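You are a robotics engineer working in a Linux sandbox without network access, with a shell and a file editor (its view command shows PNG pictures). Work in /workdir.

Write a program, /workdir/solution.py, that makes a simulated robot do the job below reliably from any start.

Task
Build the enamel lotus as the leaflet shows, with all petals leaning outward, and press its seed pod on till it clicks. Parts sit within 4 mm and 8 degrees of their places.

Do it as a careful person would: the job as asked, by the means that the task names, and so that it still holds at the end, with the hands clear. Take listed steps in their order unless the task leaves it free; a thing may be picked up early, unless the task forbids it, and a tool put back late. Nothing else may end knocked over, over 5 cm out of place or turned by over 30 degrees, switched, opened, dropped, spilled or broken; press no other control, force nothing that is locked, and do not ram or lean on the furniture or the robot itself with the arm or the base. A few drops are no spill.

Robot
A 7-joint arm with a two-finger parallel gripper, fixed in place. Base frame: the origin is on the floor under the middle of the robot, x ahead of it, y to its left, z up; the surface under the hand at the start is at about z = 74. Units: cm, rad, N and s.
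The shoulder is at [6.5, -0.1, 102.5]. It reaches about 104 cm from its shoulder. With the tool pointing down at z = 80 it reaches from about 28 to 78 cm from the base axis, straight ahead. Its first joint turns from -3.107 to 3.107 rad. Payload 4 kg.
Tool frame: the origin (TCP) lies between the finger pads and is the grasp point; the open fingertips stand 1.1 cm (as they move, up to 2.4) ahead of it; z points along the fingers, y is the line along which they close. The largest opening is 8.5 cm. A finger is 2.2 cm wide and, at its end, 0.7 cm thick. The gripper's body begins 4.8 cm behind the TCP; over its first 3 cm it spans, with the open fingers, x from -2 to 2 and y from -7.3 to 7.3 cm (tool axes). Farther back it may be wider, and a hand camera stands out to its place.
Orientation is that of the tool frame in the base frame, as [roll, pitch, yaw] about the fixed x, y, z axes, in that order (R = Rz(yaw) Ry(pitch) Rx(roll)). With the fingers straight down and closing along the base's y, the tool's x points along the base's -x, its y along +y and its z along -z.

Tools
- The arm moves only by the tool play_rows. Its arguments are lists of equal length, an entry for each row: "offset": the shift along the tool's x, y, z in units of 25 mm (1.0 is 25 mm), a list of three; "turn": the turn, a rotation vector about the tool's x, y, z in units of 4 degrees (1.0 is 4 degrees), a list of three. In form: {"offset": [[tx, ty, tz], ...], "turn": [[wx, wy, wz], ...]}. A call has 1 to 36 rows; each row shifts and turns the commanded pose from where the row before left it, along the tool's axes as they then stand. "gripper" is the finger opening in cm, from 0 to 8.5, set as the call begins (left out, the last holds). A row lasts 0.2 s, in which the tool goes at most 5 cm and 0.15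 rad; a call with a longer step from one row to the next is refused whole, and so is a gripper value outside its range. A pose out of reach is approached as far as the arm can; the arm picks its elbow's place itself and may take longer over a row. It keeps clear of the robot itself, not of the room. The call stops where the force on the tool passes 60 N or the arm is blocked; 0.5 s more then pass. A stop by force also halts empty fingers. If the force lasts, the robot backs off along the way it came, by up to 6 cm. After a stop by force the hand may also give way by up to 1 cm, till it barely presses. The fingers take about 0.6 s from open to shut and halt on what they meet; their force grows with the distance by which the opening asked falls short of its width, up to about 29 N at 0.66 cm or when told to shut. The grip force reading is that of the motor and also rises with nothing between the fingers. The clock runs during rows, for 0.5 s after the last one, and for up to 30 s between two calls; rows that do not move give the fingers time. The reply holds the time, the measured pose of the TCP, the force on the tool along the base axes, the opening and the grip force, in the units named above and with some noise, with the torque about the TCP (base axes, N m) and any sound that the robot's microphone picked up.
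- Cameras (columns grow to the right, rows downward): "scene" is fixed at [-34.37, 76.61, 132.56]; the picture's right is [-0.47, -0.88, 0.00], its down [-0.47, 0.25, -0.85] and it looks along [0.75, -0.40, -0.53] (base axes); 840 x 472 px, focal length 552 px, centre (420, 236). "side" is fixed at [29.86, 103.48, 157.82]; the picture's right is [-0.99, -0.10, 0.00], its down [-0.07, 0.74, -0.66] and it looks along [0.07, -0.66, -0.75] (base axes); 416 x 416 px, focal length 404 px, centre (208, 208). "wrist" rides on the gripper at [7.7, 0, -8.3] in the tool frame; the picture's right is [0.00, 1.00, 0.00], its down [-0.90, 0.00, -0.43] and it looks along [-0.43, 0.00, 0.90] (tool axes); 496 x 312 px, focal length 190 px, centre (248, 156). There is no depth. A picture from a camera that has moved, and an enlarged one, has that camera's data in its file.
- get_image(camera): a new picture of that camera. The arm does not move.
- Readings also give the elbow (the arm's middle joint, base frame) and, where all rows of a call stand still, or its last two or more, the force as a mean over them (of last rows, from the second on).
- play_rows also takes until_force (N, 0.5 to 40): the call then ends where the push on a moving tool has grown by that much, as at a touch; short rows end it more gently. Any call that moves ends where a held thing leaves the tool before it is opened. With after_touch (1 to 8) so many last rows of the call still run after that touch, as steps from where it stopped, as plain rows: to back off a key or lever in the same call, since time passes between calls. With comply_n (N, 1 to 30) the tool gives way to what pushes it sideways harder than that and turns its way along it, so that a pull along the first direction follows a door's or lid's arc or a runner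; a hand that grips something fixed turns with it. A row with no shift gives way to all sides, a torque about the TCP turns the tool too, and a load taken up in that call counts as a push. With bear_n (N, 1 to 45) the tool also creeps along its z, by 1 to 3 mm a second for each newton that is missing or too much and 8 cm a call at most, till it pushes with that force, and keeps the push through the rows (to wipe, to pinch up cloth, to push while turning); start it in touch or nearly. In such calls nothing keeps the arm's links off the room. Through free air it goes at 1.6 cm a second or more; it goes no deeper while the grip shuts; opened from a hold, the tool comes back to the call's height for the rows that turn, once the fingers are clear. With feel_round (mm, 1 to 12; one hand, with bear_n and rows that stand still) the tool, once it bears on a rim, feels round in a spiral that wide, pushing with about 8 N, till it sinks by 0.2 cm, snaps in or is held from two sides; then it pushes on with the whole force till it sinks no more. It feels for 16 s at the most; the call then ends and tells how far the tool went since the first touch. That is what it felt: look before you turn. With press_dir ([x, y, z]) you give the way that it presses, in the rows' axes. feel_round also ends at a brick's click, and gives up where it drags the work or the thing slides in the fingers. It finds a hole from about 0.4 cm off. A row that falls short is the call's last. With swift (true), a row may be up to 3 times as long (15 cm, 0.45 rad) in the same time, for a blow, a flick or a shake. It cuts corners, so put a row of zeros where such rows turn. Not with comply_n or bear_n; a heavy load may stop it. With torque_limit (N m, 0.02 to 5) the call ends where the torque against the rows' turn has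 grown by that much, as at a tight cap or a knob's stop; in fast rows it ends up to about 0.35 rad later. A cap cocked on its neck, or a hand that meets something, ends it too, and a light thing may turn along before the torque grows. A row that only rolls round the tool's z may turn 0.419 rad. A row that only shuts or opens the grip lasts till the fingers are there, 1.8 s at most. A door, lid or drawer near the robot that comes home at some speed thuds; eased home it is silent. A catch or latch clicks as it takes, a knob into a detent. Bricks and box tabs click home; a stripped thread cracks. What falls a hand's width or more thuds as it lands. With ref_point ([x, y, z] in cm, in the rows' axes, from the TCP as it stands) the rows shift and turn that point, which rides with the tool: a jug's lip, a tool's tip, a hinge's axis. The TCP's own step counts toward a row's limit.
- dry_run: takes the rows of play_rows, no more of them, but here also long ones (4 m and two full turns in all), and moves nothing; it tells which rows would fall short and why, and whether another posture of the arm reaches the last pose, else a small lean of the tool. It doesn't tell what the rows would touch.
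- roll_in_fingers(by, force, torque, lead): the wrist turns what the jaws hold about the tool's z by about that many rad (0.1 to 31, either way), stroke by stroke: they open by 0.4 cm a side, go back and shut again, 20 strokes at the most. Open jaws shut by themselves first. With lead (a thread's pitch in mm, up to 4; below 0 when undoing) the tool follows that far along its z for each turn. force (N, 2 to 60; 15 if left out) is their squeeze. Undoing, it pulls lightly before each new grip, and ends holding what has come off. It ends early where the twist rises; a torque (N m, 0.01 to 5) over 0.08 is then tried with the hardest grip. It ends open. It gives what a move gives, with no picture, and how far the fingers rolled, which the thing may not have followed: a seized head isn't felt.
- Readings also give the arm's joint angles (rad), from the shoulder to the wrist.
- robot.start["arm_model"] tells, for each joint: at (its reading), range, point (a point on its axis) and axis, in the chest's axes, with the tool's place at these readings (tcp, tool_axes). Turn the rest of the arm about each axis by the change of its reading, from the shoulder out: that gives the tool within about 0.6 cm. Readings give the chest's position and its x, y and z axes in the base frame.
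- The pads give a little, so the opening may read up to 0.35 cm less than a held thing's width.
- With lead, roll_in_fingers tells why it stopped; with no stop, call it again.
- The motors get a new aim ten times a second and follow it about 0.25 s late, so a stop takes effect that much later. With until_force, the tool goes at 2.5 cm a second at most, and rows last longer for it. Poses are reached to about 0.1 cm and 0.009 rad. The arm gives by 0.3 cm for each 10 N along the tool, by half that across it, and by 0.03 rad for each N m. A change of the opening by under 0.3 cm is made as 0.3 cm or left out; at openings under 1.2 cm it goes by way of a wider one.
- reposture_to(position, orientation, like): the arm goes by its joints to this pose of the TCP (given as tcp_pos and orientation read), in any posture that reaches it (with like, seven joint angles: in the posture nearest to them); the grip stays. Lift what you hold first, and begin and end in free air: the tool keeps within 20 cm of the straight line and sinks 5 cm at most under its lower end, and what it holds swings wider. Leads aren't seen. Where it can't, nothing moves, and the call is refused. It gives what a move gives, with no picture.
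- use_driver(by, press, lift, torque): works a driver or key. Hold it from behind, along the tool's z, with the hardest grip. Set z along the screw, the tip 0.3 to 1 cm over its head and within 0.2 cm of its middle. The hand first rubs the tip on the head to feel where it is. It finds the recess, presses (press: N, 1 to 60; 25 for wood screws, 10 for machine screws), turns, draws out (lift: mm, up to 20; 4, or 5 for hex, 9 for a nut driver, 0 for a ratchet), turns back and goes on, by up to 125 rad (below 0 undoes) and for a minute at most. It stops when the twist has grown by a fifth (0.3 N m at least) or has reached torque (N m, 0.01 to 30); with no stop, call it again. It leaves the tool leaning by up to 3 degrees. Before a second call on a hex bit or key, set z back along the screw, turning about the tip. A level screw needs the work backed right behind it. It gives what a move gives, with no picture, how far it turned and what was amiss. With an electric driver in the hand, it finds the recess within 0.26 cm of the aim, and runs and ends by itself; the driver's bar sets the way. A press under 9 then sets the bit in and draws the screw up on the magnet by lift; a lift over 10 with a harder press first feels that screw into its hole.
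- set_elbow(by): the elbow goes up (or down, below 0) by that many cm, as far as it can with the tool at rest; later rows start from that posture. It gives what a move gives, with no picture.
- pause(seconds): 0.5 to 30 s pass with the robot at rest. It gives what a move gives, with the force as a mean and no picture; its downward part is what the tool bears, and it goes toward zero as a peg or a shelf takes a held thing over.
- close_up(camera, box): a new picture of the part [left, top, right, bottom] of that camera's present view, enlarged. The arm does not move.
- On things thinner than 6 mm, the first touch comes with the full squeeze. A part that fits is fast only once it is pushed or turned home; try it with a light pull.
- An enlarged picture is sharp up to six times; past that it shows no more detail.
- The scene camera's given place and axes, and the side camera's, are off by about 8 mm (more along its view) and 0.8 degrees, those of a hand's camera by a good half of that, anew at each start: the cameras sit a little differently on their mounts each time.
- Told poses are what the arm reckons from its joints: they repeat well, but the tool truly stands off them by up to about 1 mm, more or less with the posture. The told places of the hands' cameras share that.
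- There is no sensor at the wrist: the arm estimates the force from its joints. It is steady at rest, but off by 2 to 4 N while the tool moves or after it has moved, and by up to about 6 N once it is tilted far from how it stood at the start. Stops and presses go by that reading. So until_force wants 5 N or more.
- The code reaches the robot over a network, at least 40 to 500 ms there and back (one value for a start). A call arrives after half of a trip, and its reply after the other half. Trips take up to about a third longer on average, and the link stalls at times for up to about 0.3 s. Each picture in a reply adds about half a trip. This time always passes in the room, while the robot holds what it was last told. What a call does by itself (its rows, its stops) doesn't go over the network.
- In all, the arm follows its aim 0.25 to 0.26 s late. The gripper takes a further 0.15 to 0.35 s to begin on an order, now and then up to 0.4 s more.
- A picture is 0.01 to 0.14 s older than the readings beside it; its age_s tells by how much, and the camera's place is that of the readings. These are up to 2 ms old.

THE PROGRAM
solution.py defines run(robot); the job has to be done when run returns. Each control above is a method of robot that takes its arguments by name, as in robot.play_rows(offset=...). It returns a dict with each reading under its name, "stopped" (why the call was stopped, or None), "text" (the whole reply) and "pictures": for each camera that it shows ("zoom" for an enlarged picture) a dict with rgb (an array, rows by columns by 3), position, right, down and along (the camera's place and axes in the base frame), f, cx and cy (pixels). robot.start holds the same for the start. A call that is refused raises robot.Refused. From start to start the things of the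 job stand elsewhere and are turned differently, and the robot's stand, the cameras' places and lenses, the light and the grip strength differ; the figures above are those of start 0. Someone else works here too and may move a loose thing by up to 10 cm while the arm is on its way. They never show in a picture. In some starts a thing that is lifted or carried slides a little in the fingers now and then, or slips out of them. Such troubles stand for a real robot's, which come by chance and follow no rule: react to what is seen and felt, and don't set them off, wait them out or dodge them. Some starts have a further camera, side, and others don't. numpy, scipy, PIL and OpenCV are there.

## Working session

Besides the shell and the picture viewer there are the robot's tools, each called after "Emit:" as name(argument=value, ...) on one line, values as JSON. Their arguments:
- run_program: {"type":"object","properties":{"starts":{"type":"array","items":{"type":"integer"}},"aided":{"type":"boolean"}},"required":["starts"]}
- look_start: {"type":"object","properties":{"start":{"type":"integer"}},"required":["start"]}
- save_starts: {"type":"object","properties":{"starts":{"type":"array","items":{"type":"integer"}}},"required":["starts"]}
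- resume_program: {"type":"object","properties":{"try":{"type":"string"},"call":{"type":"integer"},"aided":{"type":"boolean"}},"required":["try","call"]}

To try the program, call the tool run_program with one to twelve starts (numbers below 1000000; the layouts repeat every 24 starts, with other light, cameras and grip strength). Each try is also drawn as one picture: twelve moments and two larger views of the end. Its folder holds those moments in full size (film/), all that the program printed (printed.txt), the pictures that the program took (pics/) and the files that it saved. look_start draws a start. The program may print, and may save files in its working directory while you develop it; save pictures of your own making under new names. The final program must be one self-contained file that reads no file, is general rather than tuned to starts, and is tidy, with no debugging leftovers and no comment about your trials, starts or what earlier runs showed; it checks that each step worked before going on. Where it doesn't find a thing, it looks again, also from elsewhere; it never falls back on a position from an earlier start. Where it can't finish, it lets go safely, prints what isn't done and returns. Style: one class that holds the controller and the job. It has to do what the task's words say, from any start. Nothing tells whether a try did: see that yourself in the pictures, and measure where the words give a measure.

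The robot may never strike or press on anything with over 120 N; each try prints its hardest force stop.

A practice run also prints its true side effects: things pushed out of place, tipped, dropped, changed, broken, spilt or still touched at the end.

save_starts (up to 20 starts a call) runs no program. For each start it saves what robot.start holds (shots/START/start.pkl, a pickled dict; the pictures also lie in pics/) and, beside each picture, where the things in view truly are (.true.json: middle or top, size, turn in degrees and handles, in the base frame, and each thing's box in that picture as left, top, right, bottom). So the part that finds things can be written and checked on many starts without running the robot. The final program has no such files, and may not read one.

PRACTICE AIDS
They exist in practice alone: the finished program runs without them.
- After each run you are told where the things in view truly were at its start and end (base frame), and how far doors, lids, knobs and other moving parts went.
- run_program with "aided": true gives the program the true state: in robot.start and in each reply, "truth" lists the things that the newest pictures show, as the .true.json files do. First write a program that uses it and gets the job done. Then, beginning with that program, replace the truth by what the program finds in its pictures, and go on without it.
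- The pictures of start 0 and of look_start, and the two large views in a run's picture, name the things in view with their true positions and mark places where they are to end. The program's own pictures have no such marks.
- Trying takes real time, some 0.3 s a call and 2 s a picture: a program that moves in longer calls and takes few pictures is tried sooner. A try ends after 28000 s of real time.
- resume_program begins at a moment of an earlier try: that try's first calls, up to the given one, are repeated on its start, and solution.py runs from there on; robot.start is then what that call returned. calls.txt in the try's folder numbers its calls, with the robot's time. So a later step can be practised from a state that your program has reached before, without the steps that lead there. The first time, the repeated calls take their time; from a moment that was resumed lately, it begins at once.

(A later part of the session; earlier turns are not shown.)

View /workdir/v/a.png

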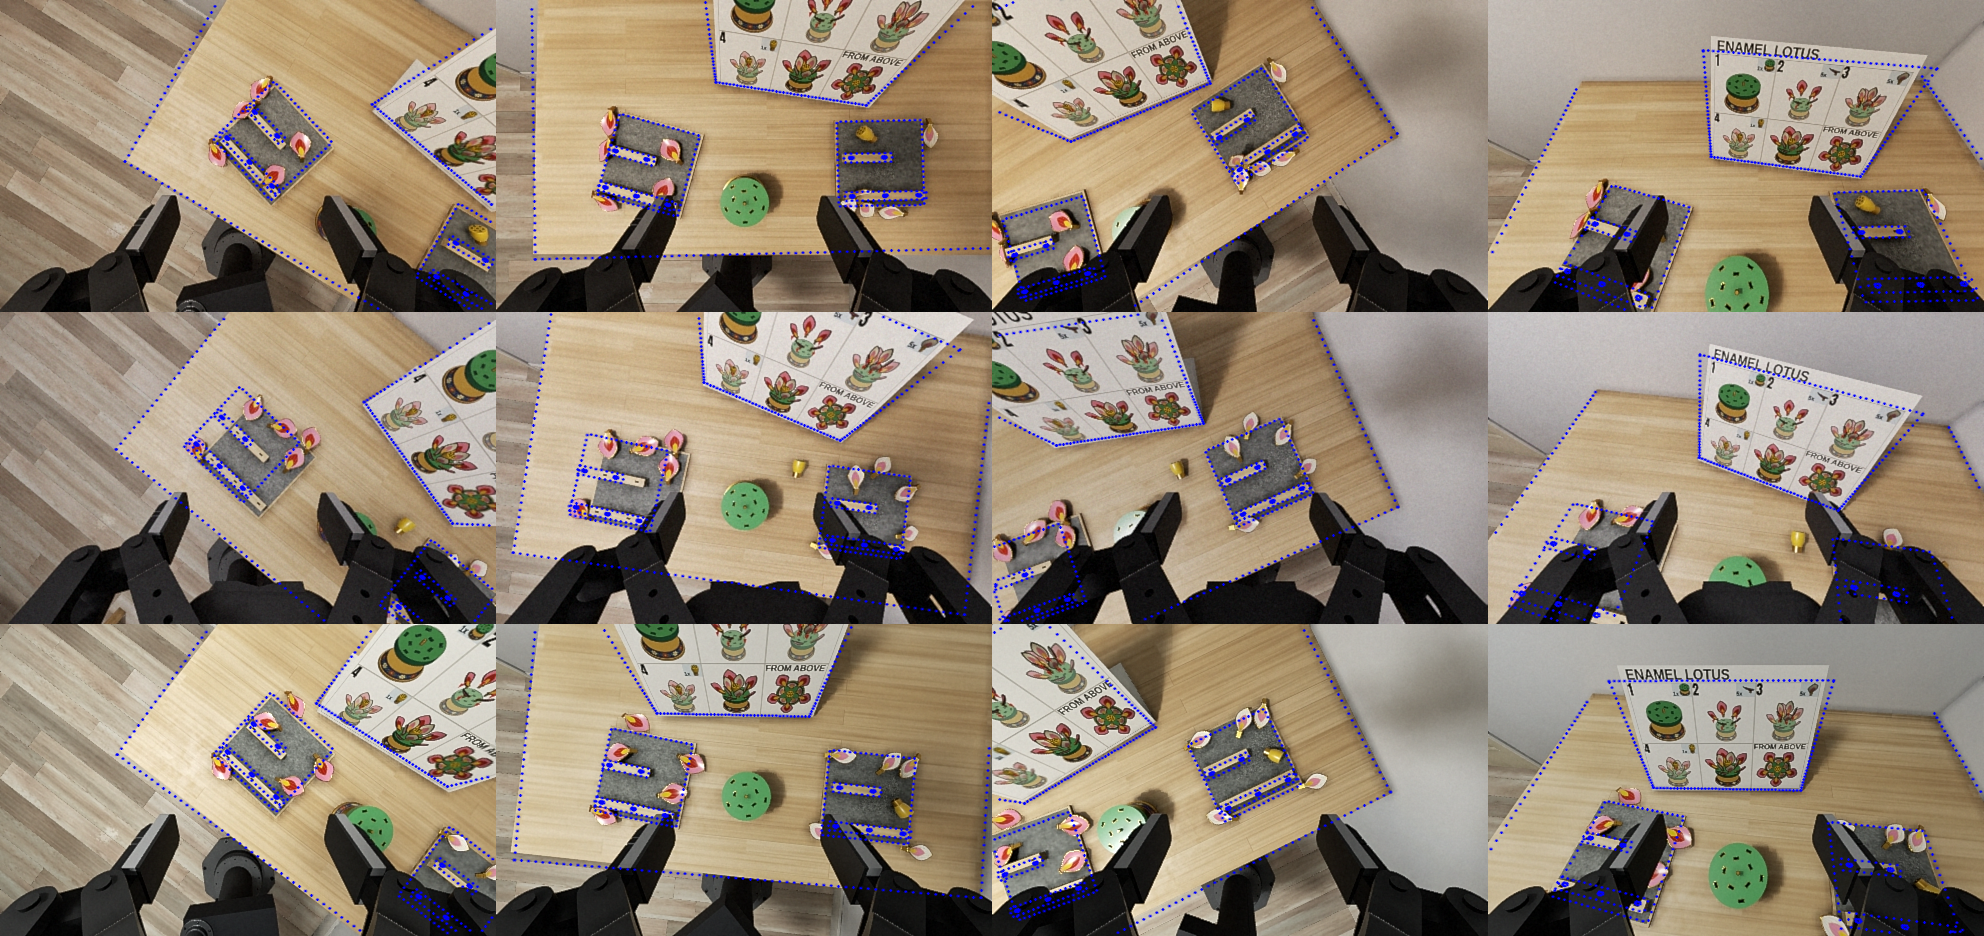

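```bash
cd /workdir && ls -la . dev && cat dev/mk.sh && cat dev/p1.py && cat dev/p2.py
```

```text
.:
total 80
drwxr-xr-x  8 agent agent  4096 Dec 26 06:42 .
drwxr-xr-x 22 root  root   4096 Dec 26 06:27 ..
drwxr-xr-x  2 agent agent  4096 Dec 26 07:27 dev
-rw-r--r--  1 agent agent   609 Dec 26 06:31 mm.py
-rw-r--r--  1 agent agent   719 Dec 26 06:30 montage.py
drwxr-xr-x  2 agent agent  4096 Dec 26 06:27 pics
drwxr-xr-x 33 agent agent  4096 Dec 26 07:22 runs
drwxr-xr-x 22 agent agent  4096 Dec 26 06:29 shots
-rw-r--r--  1 agent agent 34820 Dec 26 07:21 solution.py
drwxr-xr-x  3 agent agent  4096 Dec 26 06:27 start0
drwxr-xr-x  2 agent agent  4096 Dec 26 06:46 v

dev:
total 176
drwxr-xr-x 2 agent agent  4096 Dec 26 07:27 .
drwxr-xr-x 8 agent agent  4096 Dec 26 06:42 ..
-rw-r--r-- 1 agent agent   256 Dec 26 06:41 D0.npy
-rw-r--r-- 1 agent agent  4241 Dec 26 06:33 base.py
-rw-r--r-- 1 agent agent  9567 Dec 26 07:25 c1.py
-rw-r--r-- 1 agent agent  1936 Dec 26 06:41 cal.py
-rw-r--r-- 1 agent agent   740 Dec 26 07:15 dbg.py
-rw-r--r-- 1 agent agent   910 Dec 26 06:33 e1.py
-rw-r--r-- 1 agent agent  1482 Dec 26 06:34 e2.py
-rw-r--r-- 1 agent agent  1647 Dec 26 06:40 e3.py
-rw-r--r-- 1 agent agent  3135 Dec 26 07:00 e4.py
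-rw-r--r-- 1 agent agent   848 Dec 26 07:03 e5.py
-rw-r--r-- 1 agent agent   784 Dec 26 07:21 e6.py
-rw-r--r-- 1 agent agent   764 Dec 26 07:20 e7.py
-rw-r--r-- 1 agent agent  8980 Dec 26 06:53 fitmodel.py
-rw-r--r-- 1 agent agent  1629 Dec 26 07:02 fitpod.py
-rw-r--r-- 1 agent agent   139 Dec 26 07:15 mk.sh
-rw-r--r-- 1 agent agent  3968 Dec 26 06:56 model_L.pkl
-rw-r--r-- 1 agent agent  3968 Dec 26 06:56 model_S.pkl
-rw-r--r-- 1 agent agent  1414 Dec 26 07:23 off.py
-rw-r--r-- 1 agent agent  6136 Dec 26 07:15 p1.py
-rw-r--r-- 1 agent agent  6854 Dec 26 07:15 p2.py
-rw-r--r-- 1 agent agent 11847 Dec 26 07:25 p3.py
-rw-r--r-- 1 agent agent  8337 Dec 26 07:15 p3_old.py
-rw-r--r-- 1 agent agent  5697 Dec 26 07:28 p4.py
-rw-r--r-- 1 agent agent   682 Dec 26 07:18 sh.py
-rw-r--r-- 1 agent agent  1214 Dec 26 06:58 shapes.txt
-rw-r--r-- 1 agent agent   495 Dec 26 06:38 show.py
-rw-r--r-- 1 agent agent  2237 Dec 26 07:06 t1.py
-rw-r--r-- 1 agent agent  1240 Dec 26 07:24 t2.py
-rw-r--r-- 1 agent agent  1331 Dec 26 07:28 t3.py
-rw-r--r-- 1 agent agent   681 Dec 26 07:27 t4.py
cat dev/p1.py dev/p2.py dev/p3.py $(ls dev/p4.py dev/p5.py 2>/dev/null) dev/c1.py $(ls dev/c2.py dev/c3.py 2>/dev/null) "$@" > solution.py
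"""Builds the enamel lotus: five large petals, five small petals, then the seed pod.

All lengths are in cm. Poses are 4 x 4 matrices in the base frame unless said otherwise.
"""
from functools import lru_cache
from types import SimpleNamespace as Record

import cv2
import numpy as np
from scipy.interpolate import CubicSpline
from scipy.ndimage import gaussian_filter1d
from scipy.optimize import least_squares
from scipy.spatial import cKDTree
from scipy.spatial.transform import Rotation

rad = np.radians
UP = np.array([0.0, 0.0, 1.0])


# ---------------------------------------------------------------- geometry

def unit(v):
    v = np.asarray(v, float)
    return v / np.maximum(np.linalg.norm(v, axis=-1, keepdims=True), 1e-12)


def rot(vector):
    return cv2.Rodrigues(np.asarray(vector, float))[0]


def rot_vector(R):
    return Rotation.from_matrix(R).as_rotvec()


def pose(R=np.eye(3), p=(0, 0, 0)):
    T = np.eye(4)
    T[:3, :3], T[:3, 3] = R, p
    return T


def flat_pose(p, yaw):
    return pose(rot([0, 0, yaw]), p)


def inverse(T):
    return pose(T[:3, :3].T, -T[:3, :3].T @ T[:3, 3])


def apply(T, points):
    return np.asarray(points) @ T[:3, :3].T + T[:3, 3]


def shifted(T, by):
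    return pose(T[:3, :3], T[:3, 3] + by)


def angle_between(a, b):
    return float(np.arccos(np.clip(unit(a) @ unit(b), -1, 1)))


def turn_between(A, B):
    return float(np.linalg.norm(rot_vector(A[:3, :3].T @ B[:3, :3])))


def heading(v):
    return float(np.arctan2(v[1], v[0]))


def level(angle):
    return np.array([np.cos(angle), np.sin(angle), 0.0])


def grid(*axes):
    return np.stack(np.meshgrid(*axes, indexing="ij"), -1).reshape(-1, len(axes))


def box_points(low, high, step):
    return grid(*[np.linspace(a, b, int(np.ceil((b - a) / step)) + 1) for a, b in zip(low, high)])


# ---------------------------------------------------------------- the parts

# A petal's frame sits under its collar, z up the tab, x the way the blade leans. Its rim, middle
# zone and yellow heart are each given along the blade: (from, to, half widths, heights).
PETAL_SHAPES = {
    "large": dict(lean=47.4, borders=[
        (0.550, 6.917,
         [0.701, 1.211, 1.661, 2.049, 2.360, 2.568, 2.654, 2.599, 2.407, 2.078, 1.640, 1.085, 0.325],
         [-0.030, -0.055, -0.005, 0.090, 0.199, 0.291, 0.341, 0.338, 0.277, 0.182, 0.091, 0.041, 0.068]),
        (1.285, 5.070,
         [0.805, 1.043, 1.232, 1.333, 1.330, 1.216, 0.989, 0.644, 0.151],
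         [-0.071, -0.075, -0.091, -0.116, -0.147, -0.180, -0.212, -0.240, -0.260]),
        (0.600, 2.826,
         [0.470, 0.539, 0.660, 0.707, 0.641, 0.472, 0.189],
         [0.049, -0.023, -0.091, -0.155, -0.215, -0.272, -0.324]),
    ]),
    "small": dict(lean=24.0, borders=[
        (0.550, 6.585,
         [0.617, 0.967, 1.326, 1.632, 1.873, 2.041, 2.107, 2.066, 1.916, 1.653, 1.308, 0.876, 0.275],
         [-0.006, -0.066, -0.058, -0.005, 0.069, 0.140, 0.190, 0.215, 0.215, 0.204, 0.206, 0.242, 0.335]),
        (1.220, 4.866,
         [0.653, 0.845, 0.994, 1.073, 1.075, 0.985, 0.800, 0.523, 0.108],
         [-0.029, -0.047, -0.065, -0.079, -0.090, -0.095, -0.092, -0.081, -0.059]),
        (0.600, 2.682,
         [0.363, 0.401, 0.516, 0.561, 0.508, 0.385, 0.171],
         [0.071, 0.010, -0.046, -0.096, -0.140, -0.179, -0.212]),
    ]),
}
RIM_RADIUS, RIM_FOOT, BLADE_THICKNESS = 0.132, 0.88, 0.2
TAB_LENGTH = 1.4
PLATE_HEIGHT, PLATE_RADIUS, PEG_HEIGHT = 7.8, 5.8, 1.3
SLOT_RING = {"large": (4.6, 0.0), "small": (2.7, rad(36))}
FELT_HEIGHT, RACK_HEIGHT, BOARD_HALF = 0.9, 2.5, 12.0
RACKS = [((-10.5, -9.65), (10.5, -7.35)), ((-10.5, 0.35), (2.0, 2.65))]
RACK_SLOTS = [(-8.6, -8.5), (0.0, -8.5), (8.6, -8.5), (-8.6, 1.5), (0.0, 1.5)]


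def petal_model(lean, borders):
    """The painted borders of a petal, the points of its body and the place to hold it."""
    s, c = np.sin(rad(lean)), np.cos(rad(lean))
    blade = pose(np.array([[s, 0, -c], [0, 1, 0], [c, 0, s]]), [0.01, 0, 0.35])
    curves = []
    for (first, last, widths, heights), count in zip(borders, (44, 26, 14)):
        u = np.linspace(first, last, count)
        spline = CubicSpline(np.linspace(first, last, len(widths)), np.c_[widths, heights])
        curves.append(np.c_[u, spline(u)])

    def terms(p):
        u, v = p[:, 0], p[:, 1] ** 2
        return np.c_[u ** 0, u, u ** 2, u ** 3, v, v * u, v * u ** 2]

    known = np.vstack(curves)
    surface = np.linalg.lstsq(terms(known), known[:, 2], rcond=None)[0]
    rows = []
    for zone, curve in enumerate(curves):
        for side in (1, -1):
            p = curve * [1, side, 1]
            along = unit(np.gradient(p, axis=0))
            slope = [(terms(p + d) - terms(p)) @ surface / 0.01 for d in 0.01 * np.eye(3)[:2]]
            out = side * unit(np.cross(np.c_[-slope[0], -slope[1], np.ones(len(p))], along))
            rows.append((p, along, out, side * np.cross(along, out), np.full(len(p), zone)))
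    p, along, out, face, zone = (np.concatenate(column) for column in zip(*rows))
    rim = curves[0]
    inside = grid(np.arange(0.2, rim[-1, 0], 0.35), np.arange(-2.8, 2.81, 0.35), [0.0])
    inside = inside[np.abs(inside[:, 1]) < np.interp(inside[:, 0], rim[:, 0], rim[:, 1]) - 0.15]
    inside[:, 2] = terms(inside) @ surface - 0.08
    stem = np.vstack([box_points((-0.15, -0.4, -1.3), (0.15, 0.4, 0), 0.4),
                      box_points((-0.3, -0.58, 0.1), (0.3, 0.58, 0.32), 0.4)])
    widest = rim[rim[:, 1].argmax()]
    R = blade[:3, :3]
    return Record(
        points=apply(blade, p), along=along @ R.T, out=out @ R.T, face=face @ R.T, zone=zone,
        body=np.vstack([apply(blade, p[zone == 0][::2]), apply(blade, inside), stem]),
        waist=apply(blade, widest * [1, 0, 1]), width=2 * widest[1], blade=blade,
        heart=apply(blade, [1.75, 0, -0.15]), middle=apply(blade, [3.4, 0, -0.25]))


PETALS = {kind: petal_model(**shape) for kind, shape in PETAL_SHAPES.items()}


def slot_poses(kind):
    """Where petals of this kind sit, in the frame of the stand's plate."""
    radius, first = SLOT_RING[kind]
    return [flat_pose(radius * level(a), a) for a in first + rad(72) * np.arange(5)]


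# ---------------------------------------------------------------- the hand and the arm

WRIST_BACK, UPPER_ARM, FOREARM = 30.95, 42.08, 31.43
WIDE_OPEN = 8.5

# The wrist camera's nominal place in the tool frame.
WRIST_CAMERA = pose(rot([0, -0.4444, 0]) @ rot([0, 0, np.pi / 2]), [7.668, 0, -8.29])


def fingertip(opening):
    """How far the fingertips stand ahead of the TCP."""
    return np.sqrt(5.75 ** 2 - (opening / 2 - 0.57) ** 2) - 3.3


@lru_cache(maxsize=None)
def hand_boxes(opening, shut):
    """Boxes round the hand, in the tool frame, as it closes from `opening` to `shut`.

    The two pads come first, then the rest of the fingers and the palm, then what lies behind.
    """
    inner, outer = shut / 2, opening / 2
    tip, back = fingertip(shut), fingertip(opening)
    boxes = []

    def box(x, y, z):
        low, high = np.sort([x, y, z], axis=1).T
        boxes.append((pose(p=(low + high) / 2), (high - low) / 2))

    def link(a, b, half_width):
        along = unit([0, *np.subtract(b, a)])
        frame = pose(np.c_[[1, 0, 0], np.cross(along, [1, 0, 0]), along], [0, *np.add(a, b) / 2])
        boxes.append((frame, np.array([half_width, 0.65, np.linalg.norm(np.subtract(b, a)) / 2 + 0.5])))

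    for s in (1, -1):
        box((-1.1, 1.1), (s * inner, s * (outer + 0.72)), (back - 3.75, tip))
    for s in (1, -1):
        box((-0.8, 0.8), (s * (outer + 0.6), s * (outer + 1.35)), (back - 3.75, tip - 0.65))
        box((-1.45, 1.45), (s * (inner + 0.1), s * (outer + 1.6)), (back - 5.3, tip - 3.6))
        link((s * (outer + 2.7), back - 5.0), (s * (5.8 + 0.1 * opening), -6.6 - 0.28 * opening), 1.5)
        link((s * (outer + 0.8), back - 4.6), (s * 1.3, -7.7), 1.95)
    box((-1.9, 1.9), (-4.3, 4.3), (-10.5, -5.0))
    box((-3.9, 3.9), (-3.9, 3.9), (-17, -10.3))
    box((-4.6, 4.6), (-4.6, 4.6), (-26, -17))
    box((-5, 5), (-5, 5), (-36, -26))
    box((-5.5, -3), (-1.8, 1.8), (-12.4, -8.5))
    box((3.5, 10.4), (-1.6, 1.6), (-13, -8.3))
    box((3, 8.2), (-4.6, 4.6), (-17.2, -13.8))
    frames, halves = (np.array(column) for column in zip(*boxes))
    corners = np.vstack([apply(f, grid(*[(-1, 1)] * 3) * h) for f, h in boxes])
    return Record(axes=frames[:, :3, :3], centres=frames[:, None, :3, 3], halves=halves[:, None], corners=corners)


def box_distances(hand, points):
    """Distance of each point (tool frame) from each of the hand's boxes; below 0 inside."""
    beyond = np.abs((points - hand.centres) @ hand.axes) - hand.halves
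    return np.linalg.norm(np.maximum(beyond, 0), axis=2) + np.minimum(beyond.max(2), 0)


def behind_fingers(hand, eye, points):
    """Which points (tool frame) the fingers or the palm hide from the eye."""
    axes, centres, halves = hand.axes[:11], hand.centres[:11], hand.halves[:11]
    start, way = (eye - centres) @ axes, (points - eye) @ axes + 1e-9
    first, second = (-halves - start) / way, (halves - start) / way
    enter, leave = np.minimum(first, second).max(2), np.maximum(first, second).min(2)
    return ((enter < leave) & (enter < 0.98) & (leave > 0)).any(0)


def tool_pose(reading):
    return pose(Rotation.from_euler("xyz", reading["orientation"]).as_matrix(), reading["tcp_pos"])


def arm_chain(start):
    model = start["arm_model"]
    chest = pose(np.array(start["chest axes"]).T, start["chest position"])
    tool = pose(Rotation.from_matrix(np.array(model["tool_axes"]).T).as_matrix(), model["tcp"])
    points = apply(chest, model["point"])
    return Record(at=np.array(model["at"]), limits=np.array(model["range"]), points=points, tool=chest @ tool,
                  axes=unit(model["axis"]) @ chest[:3, :3].T, shoulder=np.r_[points[0, :2], points[1, 2]])


def forward(chain, q):
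    """The tool's pose, and the joints' points and axes, at these joint angles."""
    R, shift, points, axes = np.eye(3), np.zeros(3), [], []
    for point, axis, angle in zip(chain.points, chain.axes, q - chain.at):
        points.append(R @ point + shift)
        axes.append(R @ axis)
        R = R @ rot(axis * angle)
        shift = points[-1] - R @ point
    return pose(R, shift) @ chain.tool, np.array(points), np.array(axes)


def solve_arm(chain, T, q, margin=0.06):
    """Joint angles near `q` that reach the pose, or None."""
    low, high = chain.limits.T + np.array([1, 1, 1, 1, 1, 1, 1]) * [[margin], [-margin]]
    q = np.clip(q, low, high)
    for _ in range(40):
        reached, points, axes = forward(chain, q)
        error = np.r_[T[:3, 3] - reached[:3, 3], 30 * rot_vector(T[:3, :3] @ reached[:3, :3].T)]
        if np.linalg.norm(error) < 0.05:
            return q
        J = np.vstack([np.cross(axes, reached[:3, 3] - points).T, 30 * axes.T])
        for _ in range(2):
            step = J.T @ np.linalg.solve(J @ J.T + 2 * np.eye(6), error)
            J[:, ((q <= low) & (step < 0)) | ((q >= high) & (step > 0))] = 0
        q = np.clip(q + step * min(1, 0.3 / np.abs(step).max()), low, high)
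    return None


def plain_posture(chain, T):
    """Rough joint angles for a pose with the elbow on top, or None where it is out of reach."""
    wrist = T[:3, 3] - WRIST_BACK * T[:3, 2] - chain.shoulder
    out, distance = np.hypot(*wrist[:2]), np.linalg.norm(wrist)
    if out < 20 or not 28 < distance < 72:
        return None
    elbow = np.arccos((distance ** 2 - UPPER_ARM ** 2 - FOREARM ** 2) / (2 * UPPER_ARM * FOREARM))
    lean = np.arctan2(out, wrist[2]) - np.arctan2(FOREARM * np.sin(elbow), UPPER_ARM + FOREARM * np.cos(elbow))
    R = (rot([0, 0, heading(wrist)]) @ rot([0, lean + elbow, 0])).T @ T[:3, :3]
    bend = np.arccos(np.clip(R[2, 2], -1, 1))
    if bend > 1.85:
        return None
    side = 1 if R[0, 2] > -0.25 * abs(R[1, 2]) else -1
    twist = -heading(side * R[:, 2]) * min(1, bend / 0.7)
    R = (rot([0, 0, -twist]) @ rot([0, side * bend, 0])).T @ R
    return np.array([heading(wrist), lean, 0, elbow, twist, side * bend, -heading(-R[:, 0])])


def posture_along(chain, path):
    """Joint angles at the first pose of a path from which the arm can follow all of it, or None."""
    q = plain_posture(chain, path[-1])
    for T in path[::-1]:
        q = None if q is None else solve_arm(chain, T, q, margin=0.22)
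    return None if q is None or abs(q[2]) > 0.9 else q


def looking_pose(target, distance, side, slant, spin, above=0.28):
    """The tool's pose that puts the camera `distance` from the target.

    The camera stands toward the heading `side`, `slant` off the vertical. The picture's down points
    toward the heading `spin`, and the target shows `above` (rad) over its middle, clear of the fingers.
    """
    along = -np.sin(slant) * level(side) - np.cos(slant) * UP
    right = unit(np.cross(level(spin), along))
    camera = pose(np.c_[right, np.cross(along, right), along] @ rot([-above, 0, 0]), target - distance * along)
    return camera @ inverse(WRIST_CAMERA)
```

```bash
cd /workdir && cat dev/p3.py && cat dev/p4.py
```

```text
# ---------------------------------------------------------------- pictures

def make_view(picture, mount=np.eye(4), gain=1.0, hand=None):
    """A picture with its camera's pose; `mount` and `gain` correct its place and its colours."""
    axes = Rotation.from_matrix(np.array([picture[k] for k in ("right", "down", "along")]).T).as_matrix()
    told = pose(axes, picture["position"])
    return Record(rgb=(np.asarray(picture["rgb"]) * gain).astype(np.float32), f=picture["f"], hand=hand,
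                  centre=np.array([picture["cx"], picture["cy"]]) - 0.5, told=told, camera=told @ mount,
                  tool=told @ inverse(WRIST_CAMERA))


def remounted(view, mount):
    return Record(**{**vars(view), "camera": view.told @ mount, "hand": None})


def project(view, points):
    local = apply(inverse(view.camera), points)
    return local[..., :2] / np.maximum(local[..., 2:], 0.5) * view.f + view.centre


def on_level(view, pixel, height):
    """The point at this height that shows at this pixel."""
    ray = view.camera[:3, :3] @ np.r_[(pixel - view.centre) / view.f, 1]
    return view.camera[:3, 3] + ray * (height - view.camera[2, 3]) / min(ray[2], -1e-3)


def in_frame(view, points):
    pixels = project(view, points)
    ahead = (points - view.camera[:3, 3]) @ view.camera[:3, 2] > 2
    return ahead & (pixels > 2).all(-1) & (pixels < np.array(view.rgb.shape[1::-1]) - 3).all(-1)


def in_sight(view, points, others=()):
    """Which points are in the picture and hidden neither by the hand nor by the points `others`."""
    eye = view.camera[:3, 3]
    seen = in_frame(view, points)
    if view.hand:
        back = inverse(view.tool)
        seen[seen] = ~behind_fingers(view.hand, apply(back, eye), apply(back, points[seen]))
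    if len(others) and seen.any():
        distance = np.linalg.norm(points[seen] - eye, axis=1)
        near = cKDTree(unit(others - eye)).query(unit(points[seen] - eye), 8,
                                                 distance_upper_bound=0.27 / distance.mean())[1]
        seen[seen] = np.r_[np.linalg.norm(others - eye, axis=1), np.inf][near].min(1) > distance - 0.35
    return seen


def sample(view, image, points):
    """An image's values where the points (rows by columns by 3) show; 0 outside the picture."""
    spots = np.where(in_frame(view, points)[..., None], project(view, points), -9).astype(np.float32)
    return cv2.remap(image.astype(np.float32), spots[..., 0], spots[..., 1], cv2.INTER_LINEAR)


def level_cells(centre, half, step):
    """A square grid of points on the level of `centre`."""
    steps = np.arange(-round(half / step), round(half / step) + 1) * step
    return grid(steps, steps, [0.0]).reshape(len(steps), len(steps), 3) + centre


def is_green(rgb):
    return (rgb[..., 1] > 1.22 * rgb[..., 0] + 4) & (rgb[..., 1] > 1.12 * rgb[..., 2] + 4)


def green_discs(views, centre, half):
    """Places on the level of `centre` where the views show a green disc like the plate, best first."""
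    cells = level_cells(centre, half, 0.5)
    radius = np.linalg.norm(level_cells(np.zeros(3), PLATE_RADIUS + 2.5, 0.5), axis=2)
    inside, outside = radius < PLATE_RADIUS, (radius > PLATE_RADIUS + 0.8) & (radius < PLATE_RADIUS + 2.5)
    kernel = inside / inside.sum() - outside / outside.sum()
    score = sum(cv2.filter2D(sample(view, is_green(view.rgb), cells), -1, kernel) for view in views)
    found = []
    while len(found) < 3 and score.max() > 0.2:
        found.append(cells[np.unravel_index(score.argmax(), score.shape)])
        score[np.linalg.norm(cells - found[-1], axis=2) < 10] = 0
    return found


def match_slots(view, centre):
    """The plate's pose, near `centre`, that best puts its slots on dark spots."""
    scale = view.f / np.linalg.norm(centre - view.camera[:3, 3])
    bright = view.rgb[..., 1]
    dark = cv2.GaussianBlur(bright, (0, 0), 0.6 * scale) - cv2.GaussianBlur(bright, (0, 0), 0.2 * scale)
    slots = np.array([T[:3, 3] for kind in PETALS for T in slot_poses(kind)])
    places = level_cells(centre, 2.4, 0.2).reshape(-1, 1, 3)
    best = []
    for yaw in rad(np.arange(0, 72, 2.0)):
        score = np.minimum(sample(view, dark, places + slots @ rot([0, 0, yaw]).T), 25).sum(1)
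        best.append((score.max(), flat_pose(places[score.argmax(), 0], yaw)))
    return max(best, key=lambda pair: pair[0])[1]


# ---------------------------------------------------------------- fitting outlines to pictures
#
# An outline is a function of the eye's place (in the part's frame) that gives the visible edge
# points, their directions along and out, and the colour change expected on the way out.

ZONE_COLOURS = np.array([[0, 1, -1], [-1, 1, 0], [0.5, -1, 0.5]])
POD_COLOURS = np.array([-0.5, -0.3, 1.0])
BRIGHTER = np.full(3, 0.5)
COARSE = (0.8, 0.6, 0.5, 0.4, 0.3, 0.2, 0.15)
FINE = (0.3, 0.2, 0.15, 0.1, 0.08, 0.08)
UPRIGHT = (0, 0, 1, 1, 1, 1)
ON_TABLE = (0, 0, 1, 1, 1, 0)


def petal_outline(kind):
    m = PETALS[kind]

    def outline(eye):
        sight = unit(eye - m.points)
        facing = (sight * m.face).sum(1)
        side = np.sign(np.median(facing))
        face = side * m.face
        swing = np.maximum(RIM_FOOT, np.arctan2((sight * m.out).sum(1), side * facing))[:, None]
        on_rim = RIM_RADIUS * (np.sin(swing) * face - np.cos(swing) * m.out)
        points = m.points + np.where(m.zone[:, None] == 0, on_rim, (side < 0) * BLADE_THICKNESS * face)
        seen = side * facing > 0.3
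        return points[seen], m.along[seen], m.out[seen], ZONE_COLOURS[m.zone[seen]]
    return outline


def slot_edges(slots):
    rows = []
    for slot in slots:
        for axis, half, spread in ((0, 0.265, np.linspace(-0.38, 0.38, 5)), (1, 0.52, (-0.13, 0, 0.13))):
            for sign in (1, -1):
                out, along = sign * slot[:3, axis], slot[:3, 1 - axis]
                rows += [(slot[:3, 3] + half * out + t * along, along, out, BRIGHTER) for t in spread]
    return rows


def fixed_outline(rows):
    columns = [np.array(column) for column in zip(*rows)]
    return lambda eye: columns


STAND_OUTLINE = fixed_outline(slot_edges(slot_poses("large") + slot_poses("small")))


def find_edges(view, T, outline, reach, others=()):
    """Searches across each outline point, `reach` cm either way, for its colour change."""
    points, along, out, colours = outline(apply(inverse(T), view.camera[:3, 3]))
    world = apply(T, points)
    seen = in_sight(view, world, others)
    if seen.sum() < 8:
        return None
    points, world, along, out, colours = (a[seen] for a in (points, world, along, out, colours))
    pixels = project(view, world)
    normals = unit((project(view, world + 0.01 * along @ T[:3, :3].T) - pixels)[:, ::-1] * [1, -1])
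    normals *= np.sign(((project(view, world + 0.01 * out @ T[:3, :3].T) - pixels) * normals).sum(1))[:, None]
    scale = view.f / ((world - view.camera[:3, 3]) @ view.camera[:3, 2]).mean()
    span = max(2.0, reach * scale)
    step = max(0.5, span / 16)
    steps = np.arange(-np.ceil(span / step) - 4, np.ceil(span / step) + 5) * step
    spots = (pixels[:, None] + normals[:, None] * steps[:, None]).astype(np.float32)
    samples = cv2.remap(view.rgb, spots[..., 0], spots[..., 1], cv2.INTER_LINEAR, borderMode=cv2.BORDER_REPLICATE)
    change = gaussian_filter1d((samples * colours[:, None]).sum(2), 1.8, axis=1, order=1)[:, 4:-4]
    steps = steps[4:-4]
    best = (change * (1 - 0.4 * (steps / span) ** 2)).argmax(1).clip(1, len(steps) - 2)
    before, peak, after = (change[np.arange(len(best)), best + k] for k in (-1, 0, 1))
    found = (peak > max(1.2, 0.2 * np.percentile(peak, 70))) & (peak > 0.97 * np.maximum(before, after))
    miss = steps[best] + step * np.clip(0.5 * (before - after) / np.minimum(before - 2 * peak + after, -1e-6), -1, 1)
    return Record(points=points, world=world, normals=normals, miss=miss, found=found, scale=scale,
                  pixels=pixels + normals * miss[:, None])


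def fit_outline(views, T, outline, reaches, free=(1, 1, 1, 1, 1, 1), others=()):
    """Moves a pose till its outline lies on the edges in the views.

    `free` marks the turns about and the shifts along the base axes that may change. Returns the
    pose and the share of the outline in sight that agrees with the pictures.
    """
    free = np.array(free, bool)
    share = 0.0
    for reach in reaches:
        edges = [(view, find_edges(view, T, outline, reach, others)) for view in views]
        edges = [(view, e) for view, e in edges if e]
        if sum(e.found.sum() for _, e in edges) < 12:
            return T, 0.0
        pivot = np.vstack([e.world for _, e in edges]).mean(0)
        slopes, misses, limits = [], [], []
        for view, e in edges:
            local = apply(inverse(view.camera), e.world)
            pull = np.c_[e.normals, -(e.normals * local[:, :2]).sum(1) / local[:, 2]] * view.f / local[:, 2:]
            pull = pull @ view.camera[:3, :3].T / e.scale
            slopes.append(np.c_[np.cross(e.world - pivot, pull), pull][e.found][:, free])
            misses.append(e.miss[e.found] / e.scale)
            limits.append(np.full(e.found.sum(), max(0.04, 0.9 / e.scale)))
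        slopes, misses, limits = np.vstack(slopes), np.concatenate(misses), np.concatenate(limits)
        damping = np.diag(np.array([8, 8, 8, 0.6, 0.6, 0.6])[free] * reach ** 2)
        move = np.zeros(free.sum())
        for width in (1.0, 0.5, 0.3, 0.2):
            weights = 1 / (1 + ((misses - slopes @ move) / (width * reach)) ** 2) ** 2
            move = np.linalg.solve(slopes.T * weights @ slopes + damping, slopes.T * weights @ misses)
        share = (np.abs(misses - slopes @ move) < limits).sum() / sum(len(e.found) for _, e in edges)
        twist = np.zeros(6)
        twist[free] = move
        R = rot(twist[:3])
        T = pose(R, pivot + twist[3:] - R @ pivot) @ T
    return T, float(share)


def fingers_outline(opening):
    """The pads' rounded ends as the wrist camera sees them, in the tool frame, with the jaws wide open."""
    X, Y, Z = np.eye(3)
    rows = []
    for s in (1, -1):
        for t in np.linspace(0, 1, 8):
            rows.append(([1.1, s * (opening / 2 + 0.2 + 0.4 * t), 0.65], Y, Z, np.array([1, 0.3, -0.8])))
            rows.append(([1.3 * t - 0.7, s * opening / 2, 1.0], X, -s * Y, BRIGHTER))
    return fixed_outline(rows)


def solve_mount(sightings, opening):
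    """The correction of the wrist camera's mount, and the plate's pose, from (view, plate) pairs.

    The slots have to agree from view to view, and the fingertips have to show where they are.
    """
    first = sightings[0][1]
    slots, fingers = [], []
    for view, plate in sightings:
        plate = plate @ flat_pose((0, 0, 0), rad(72) * round(heading(plate[:3, :3].T @ first[:3, 0]) / rad(72)))
        slots.append((view, find_edges(view, plate, STAND_OUTLINE, 0.1)))

    def unpack(x):
        return pose(rot(x[:3]), x[3:6]), flat_pose(first[:3, 3] + x[6:9], heading(first[:, 0]) + x[9])

    def misses(x):
        mount, plate = unpack(x)
        rows = [x[:3] * 8, x[3:6] * 0.1]
        for view, e, T in [(view, e, plate) for view, e in slots] + [(view, e, view.tool) for view, e in fingers]:
            pixels = project(remounted(view, mount), apply(T, e.points))
            rows.append(((pixels - e.pixels) * e.normals).sum(1)[e.found] / e.scale)
        return np.concatenate(rows)

    x = np.zeros(10)
    for reach in (0.4, 0.15, None):
        result = least_squares(misses, x, loss="soft_l1", f_scale=0.04)
        x = result.x
        if reach:
            views = [remounted(view, unpack(x)[0]) for view, _ in sightings]
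            fingers = [(view, find_edges(view, view.tool, fingers_outline(opening), reach)) for view in views]
            fingers = [(view, e) for view, e in fingers if e]
    return (*unpack(x), float(np.median(np.abs(result.fun))))


# ---------------------------------------------------------------- finding the table and what stands on it

LEAFLET_HALF, LEAFLET_HEIGHT, LEAFLET_LEAN = 21.0, 26.5, rad(20)


def ramp(x, low, high):
    return np.clip((x - low) / (high - low), 0, 1)


def warmth(view):
    smooth = cv2.GaussianBlur(view.rgb, (0, 0), 0.8)
    return smooth[..., 0] - smooth[..., 2]


def clear_of_hand(view):
    clear = np.ones(view.rgb.shape[:2], np.float32)
    for corners in view.hand.corners.reshape(-1, 8, 3)[:11]:
        cv2.fillConvexPoly(clear, cv2.convexHull(project(view, apply(view.tool, corners)).astype(np.int32)), 0)
    return clear


def wood_evidence(views):
    """For each view a picture that is 1 on wood, -1 on felt, paper and walls, and 0 on the hand."""
    warm = [warmth(view) for view in views]
    usual = np.percentile(np.concatenate([image.ravel() for image in warm]), 85)
    return [(2 * ramp(image / usual, 0.35, 0.62) - 1) * clear_of_hand(view) for view, image in zip(views, warm)]


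def find_table(views, inside):
    """The table top's frame (origin on its near edge, y inward) and its two ends along x."""
    cells = level_cells(inside, 100, 1.0)
    seen = sum(sample(view, clear_of_hand(view), cells) for view in views)
    warm = sum(sample(view, warmth(view).clip(0, 85) * clear_of_hand(view), cells) for view in views)
    offsets, warm = cells[seen > 0.9] - inside, warm[seen > 0.9] / seen[seen > 0.9]

    def sharpest_rise(way, chosen, first, last):
        steps = np.round(offsets[chosen] @ way).astype(int) + 150
        count = np.bincount(steps, None, 301)
        mean = np.bincount(steps, warm[chosen], 301) / np.maximum(count, 1)
        rise = np.convolve(mean, [1, 1, 1, 2, 0, -2, -1, -1, -1], "same")
        rise = (rise * (np.convolve(count < 6, np.ones(9), "same") == 0))[150 + first:150 + last]
        return rise.max(), float(rise.argmax() + first)

    near = np.linalg.norm(offsets, axis=1) < 55
    angles = heading(inside) + rad(np.arange(-60, 60.1, 1))
    way = level(max(angles, key=lambda a: sharpest_rise(level(a), near, -35, -5)[0]))
    edge = sharpest_rise(way, near, -35, -5)[1]
    frame = flat_pose(inside + edge * way, heading(way) - np.pi / 2)
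    band = np.abs(offsets @ way - edge - 16) < 15
    ends = [s * sharpest_rise(s * frame[:3, 0], band, -90, -38)[1] for s in (1, -1)]
    return Record(frame=frame, ends=ends)


def place_template(views, points, signs, places, yaws):
    """The level pose at which points marked 1 show wood and those marked -1 don't, and how well (to 1)."""
    evidence = wood_evidence(views)
    for step, turn in ((1.0, 0.04), (0.6, 0.025), (0.3, 0.012), (0.15, 0.006), (0.15, 0.006)):
        scores = []
        for yaw in yaws:
            spots = places[:, None] + points @ rot([0, 0, yaw]).T
            seen = sum(sample(view, image, spots) for view, image in zip(views, evidence))
            scores.append(np.tanh(seen * 0.7) @ signs / np.abs(signs).sum())
        k, n = np.unravel_index(np.argmax(scores), np.shape(scores))
        best, score = flat_pose(places[n], yaws[k]), float(scores[k][n])
        places, yaws = level_cells(places[n], 3 * step, step).reshape(-1, 3), yaws[k] + turn * np.arange(-3, 4)
    return best, score


def in_rack(points, margin=0.0):
    return np.any([((points[:, :2] > np.subtract(low, margin)) & (points[:, :2] < np.add(high, margin))).all(1)
                   for low, high in RACKS], axis=0)


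def find_board(views, near, half, yaw):
    """A board's pose (on the table, under its middle) within `half` cm of a place, and its score."""
    felt = box_points((-10.6, -10.8, FELT_HEIGHT), (10.6, 10.8, FELT_HEIGHT), 2.7)
    felt = felt[~in_rack(felt, 1.2)]
    racks = np.vstack([box_points((a + 0.8, b + 0.6, RACK_HEIGHT), (c - 0.8, d - 0.6, RACK_HEIGHT), 1.5)
                       for (a, b), (c, d) in RACKS])
    ring = box_points((-13, -13, 0), (13, 13, 0), 2.6)
    ring = ring[np.abs(ring[:, :2]).max(1) > 12]
    signs = np.r_[-np.ones(len(felt)), np.ones(len(racks) + len(ring))]
    places = level_cells(near, half, 2.0).reshape(-1, 3)
    return place_template(views, np.vstack([felt, racks, ring]), signs, places, yaw + rad(np.arange(-40, 41, 8)))


def find_leaflet(views, near, yaw):
    """The leaflet's pose (under the middle of its lower edge, y backward), and its score."""
    lean = rot([-LEAFLET_LEAN, 0, 0])
    face = box_points((-19.5, 0, 1.5), (19.5, 0, 20), 4.5) @ lean.T
    beside = grid([-22.5, 22.5], [0], np.arange(1, 14, 1.5)) @ lean.T
    before = grid(np.arange(-20, 21, 2), [-1.5], [0])
    signs = np.r_[-0.6 * np.ones(len(face)), np.ones(len(beside) + len(before))]
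    places = level_cells(near, 36, 3.0).reshape(-1, 3)
    return place_template(views, np.vstack([face, beside, before]), signs, places, yaw + rad(np.arange(-42, 43, 6)))


def board_outline():
    """The edges of a board's felt, and of its racks' tops and slots."""
    rows = slot_edges([flat_pose((x, y, RACK_HEIGHT), np.pi / 2) for x, y in RACK_SLOTS])
    edge = BOARD_HALF - FELT_BORDER
    shapes = [((-edge, -edge), (edge, edge), FELT_HEIGHT, 1)] + [(*rack, RACK_HEIGHT, -1) for rack in RACKS]
    for low, high, z, sign in shapes:
        corners = np.array([(low[0], low[1], z), (high[0], low[1], z), (high[0], high[1], z), (low[0], high[1], z)])
        for a, b in zip(corners, np.roll(corners, -1, axis=0)):
            along, count = unit(b - a), int(np.linalg.norm(b - a) / 0.7)
            rows += [(a + t * (b - a), along, np.cross(along, UP), sign * np.array([1.0, 0.3, -0.5]))
                     for t in (np.arange(count) + 0.5) / count]
    return fixed_outline(rows)


FELT_BORDER = 0.6
BOARD_OUTLINE = board_outline()
```

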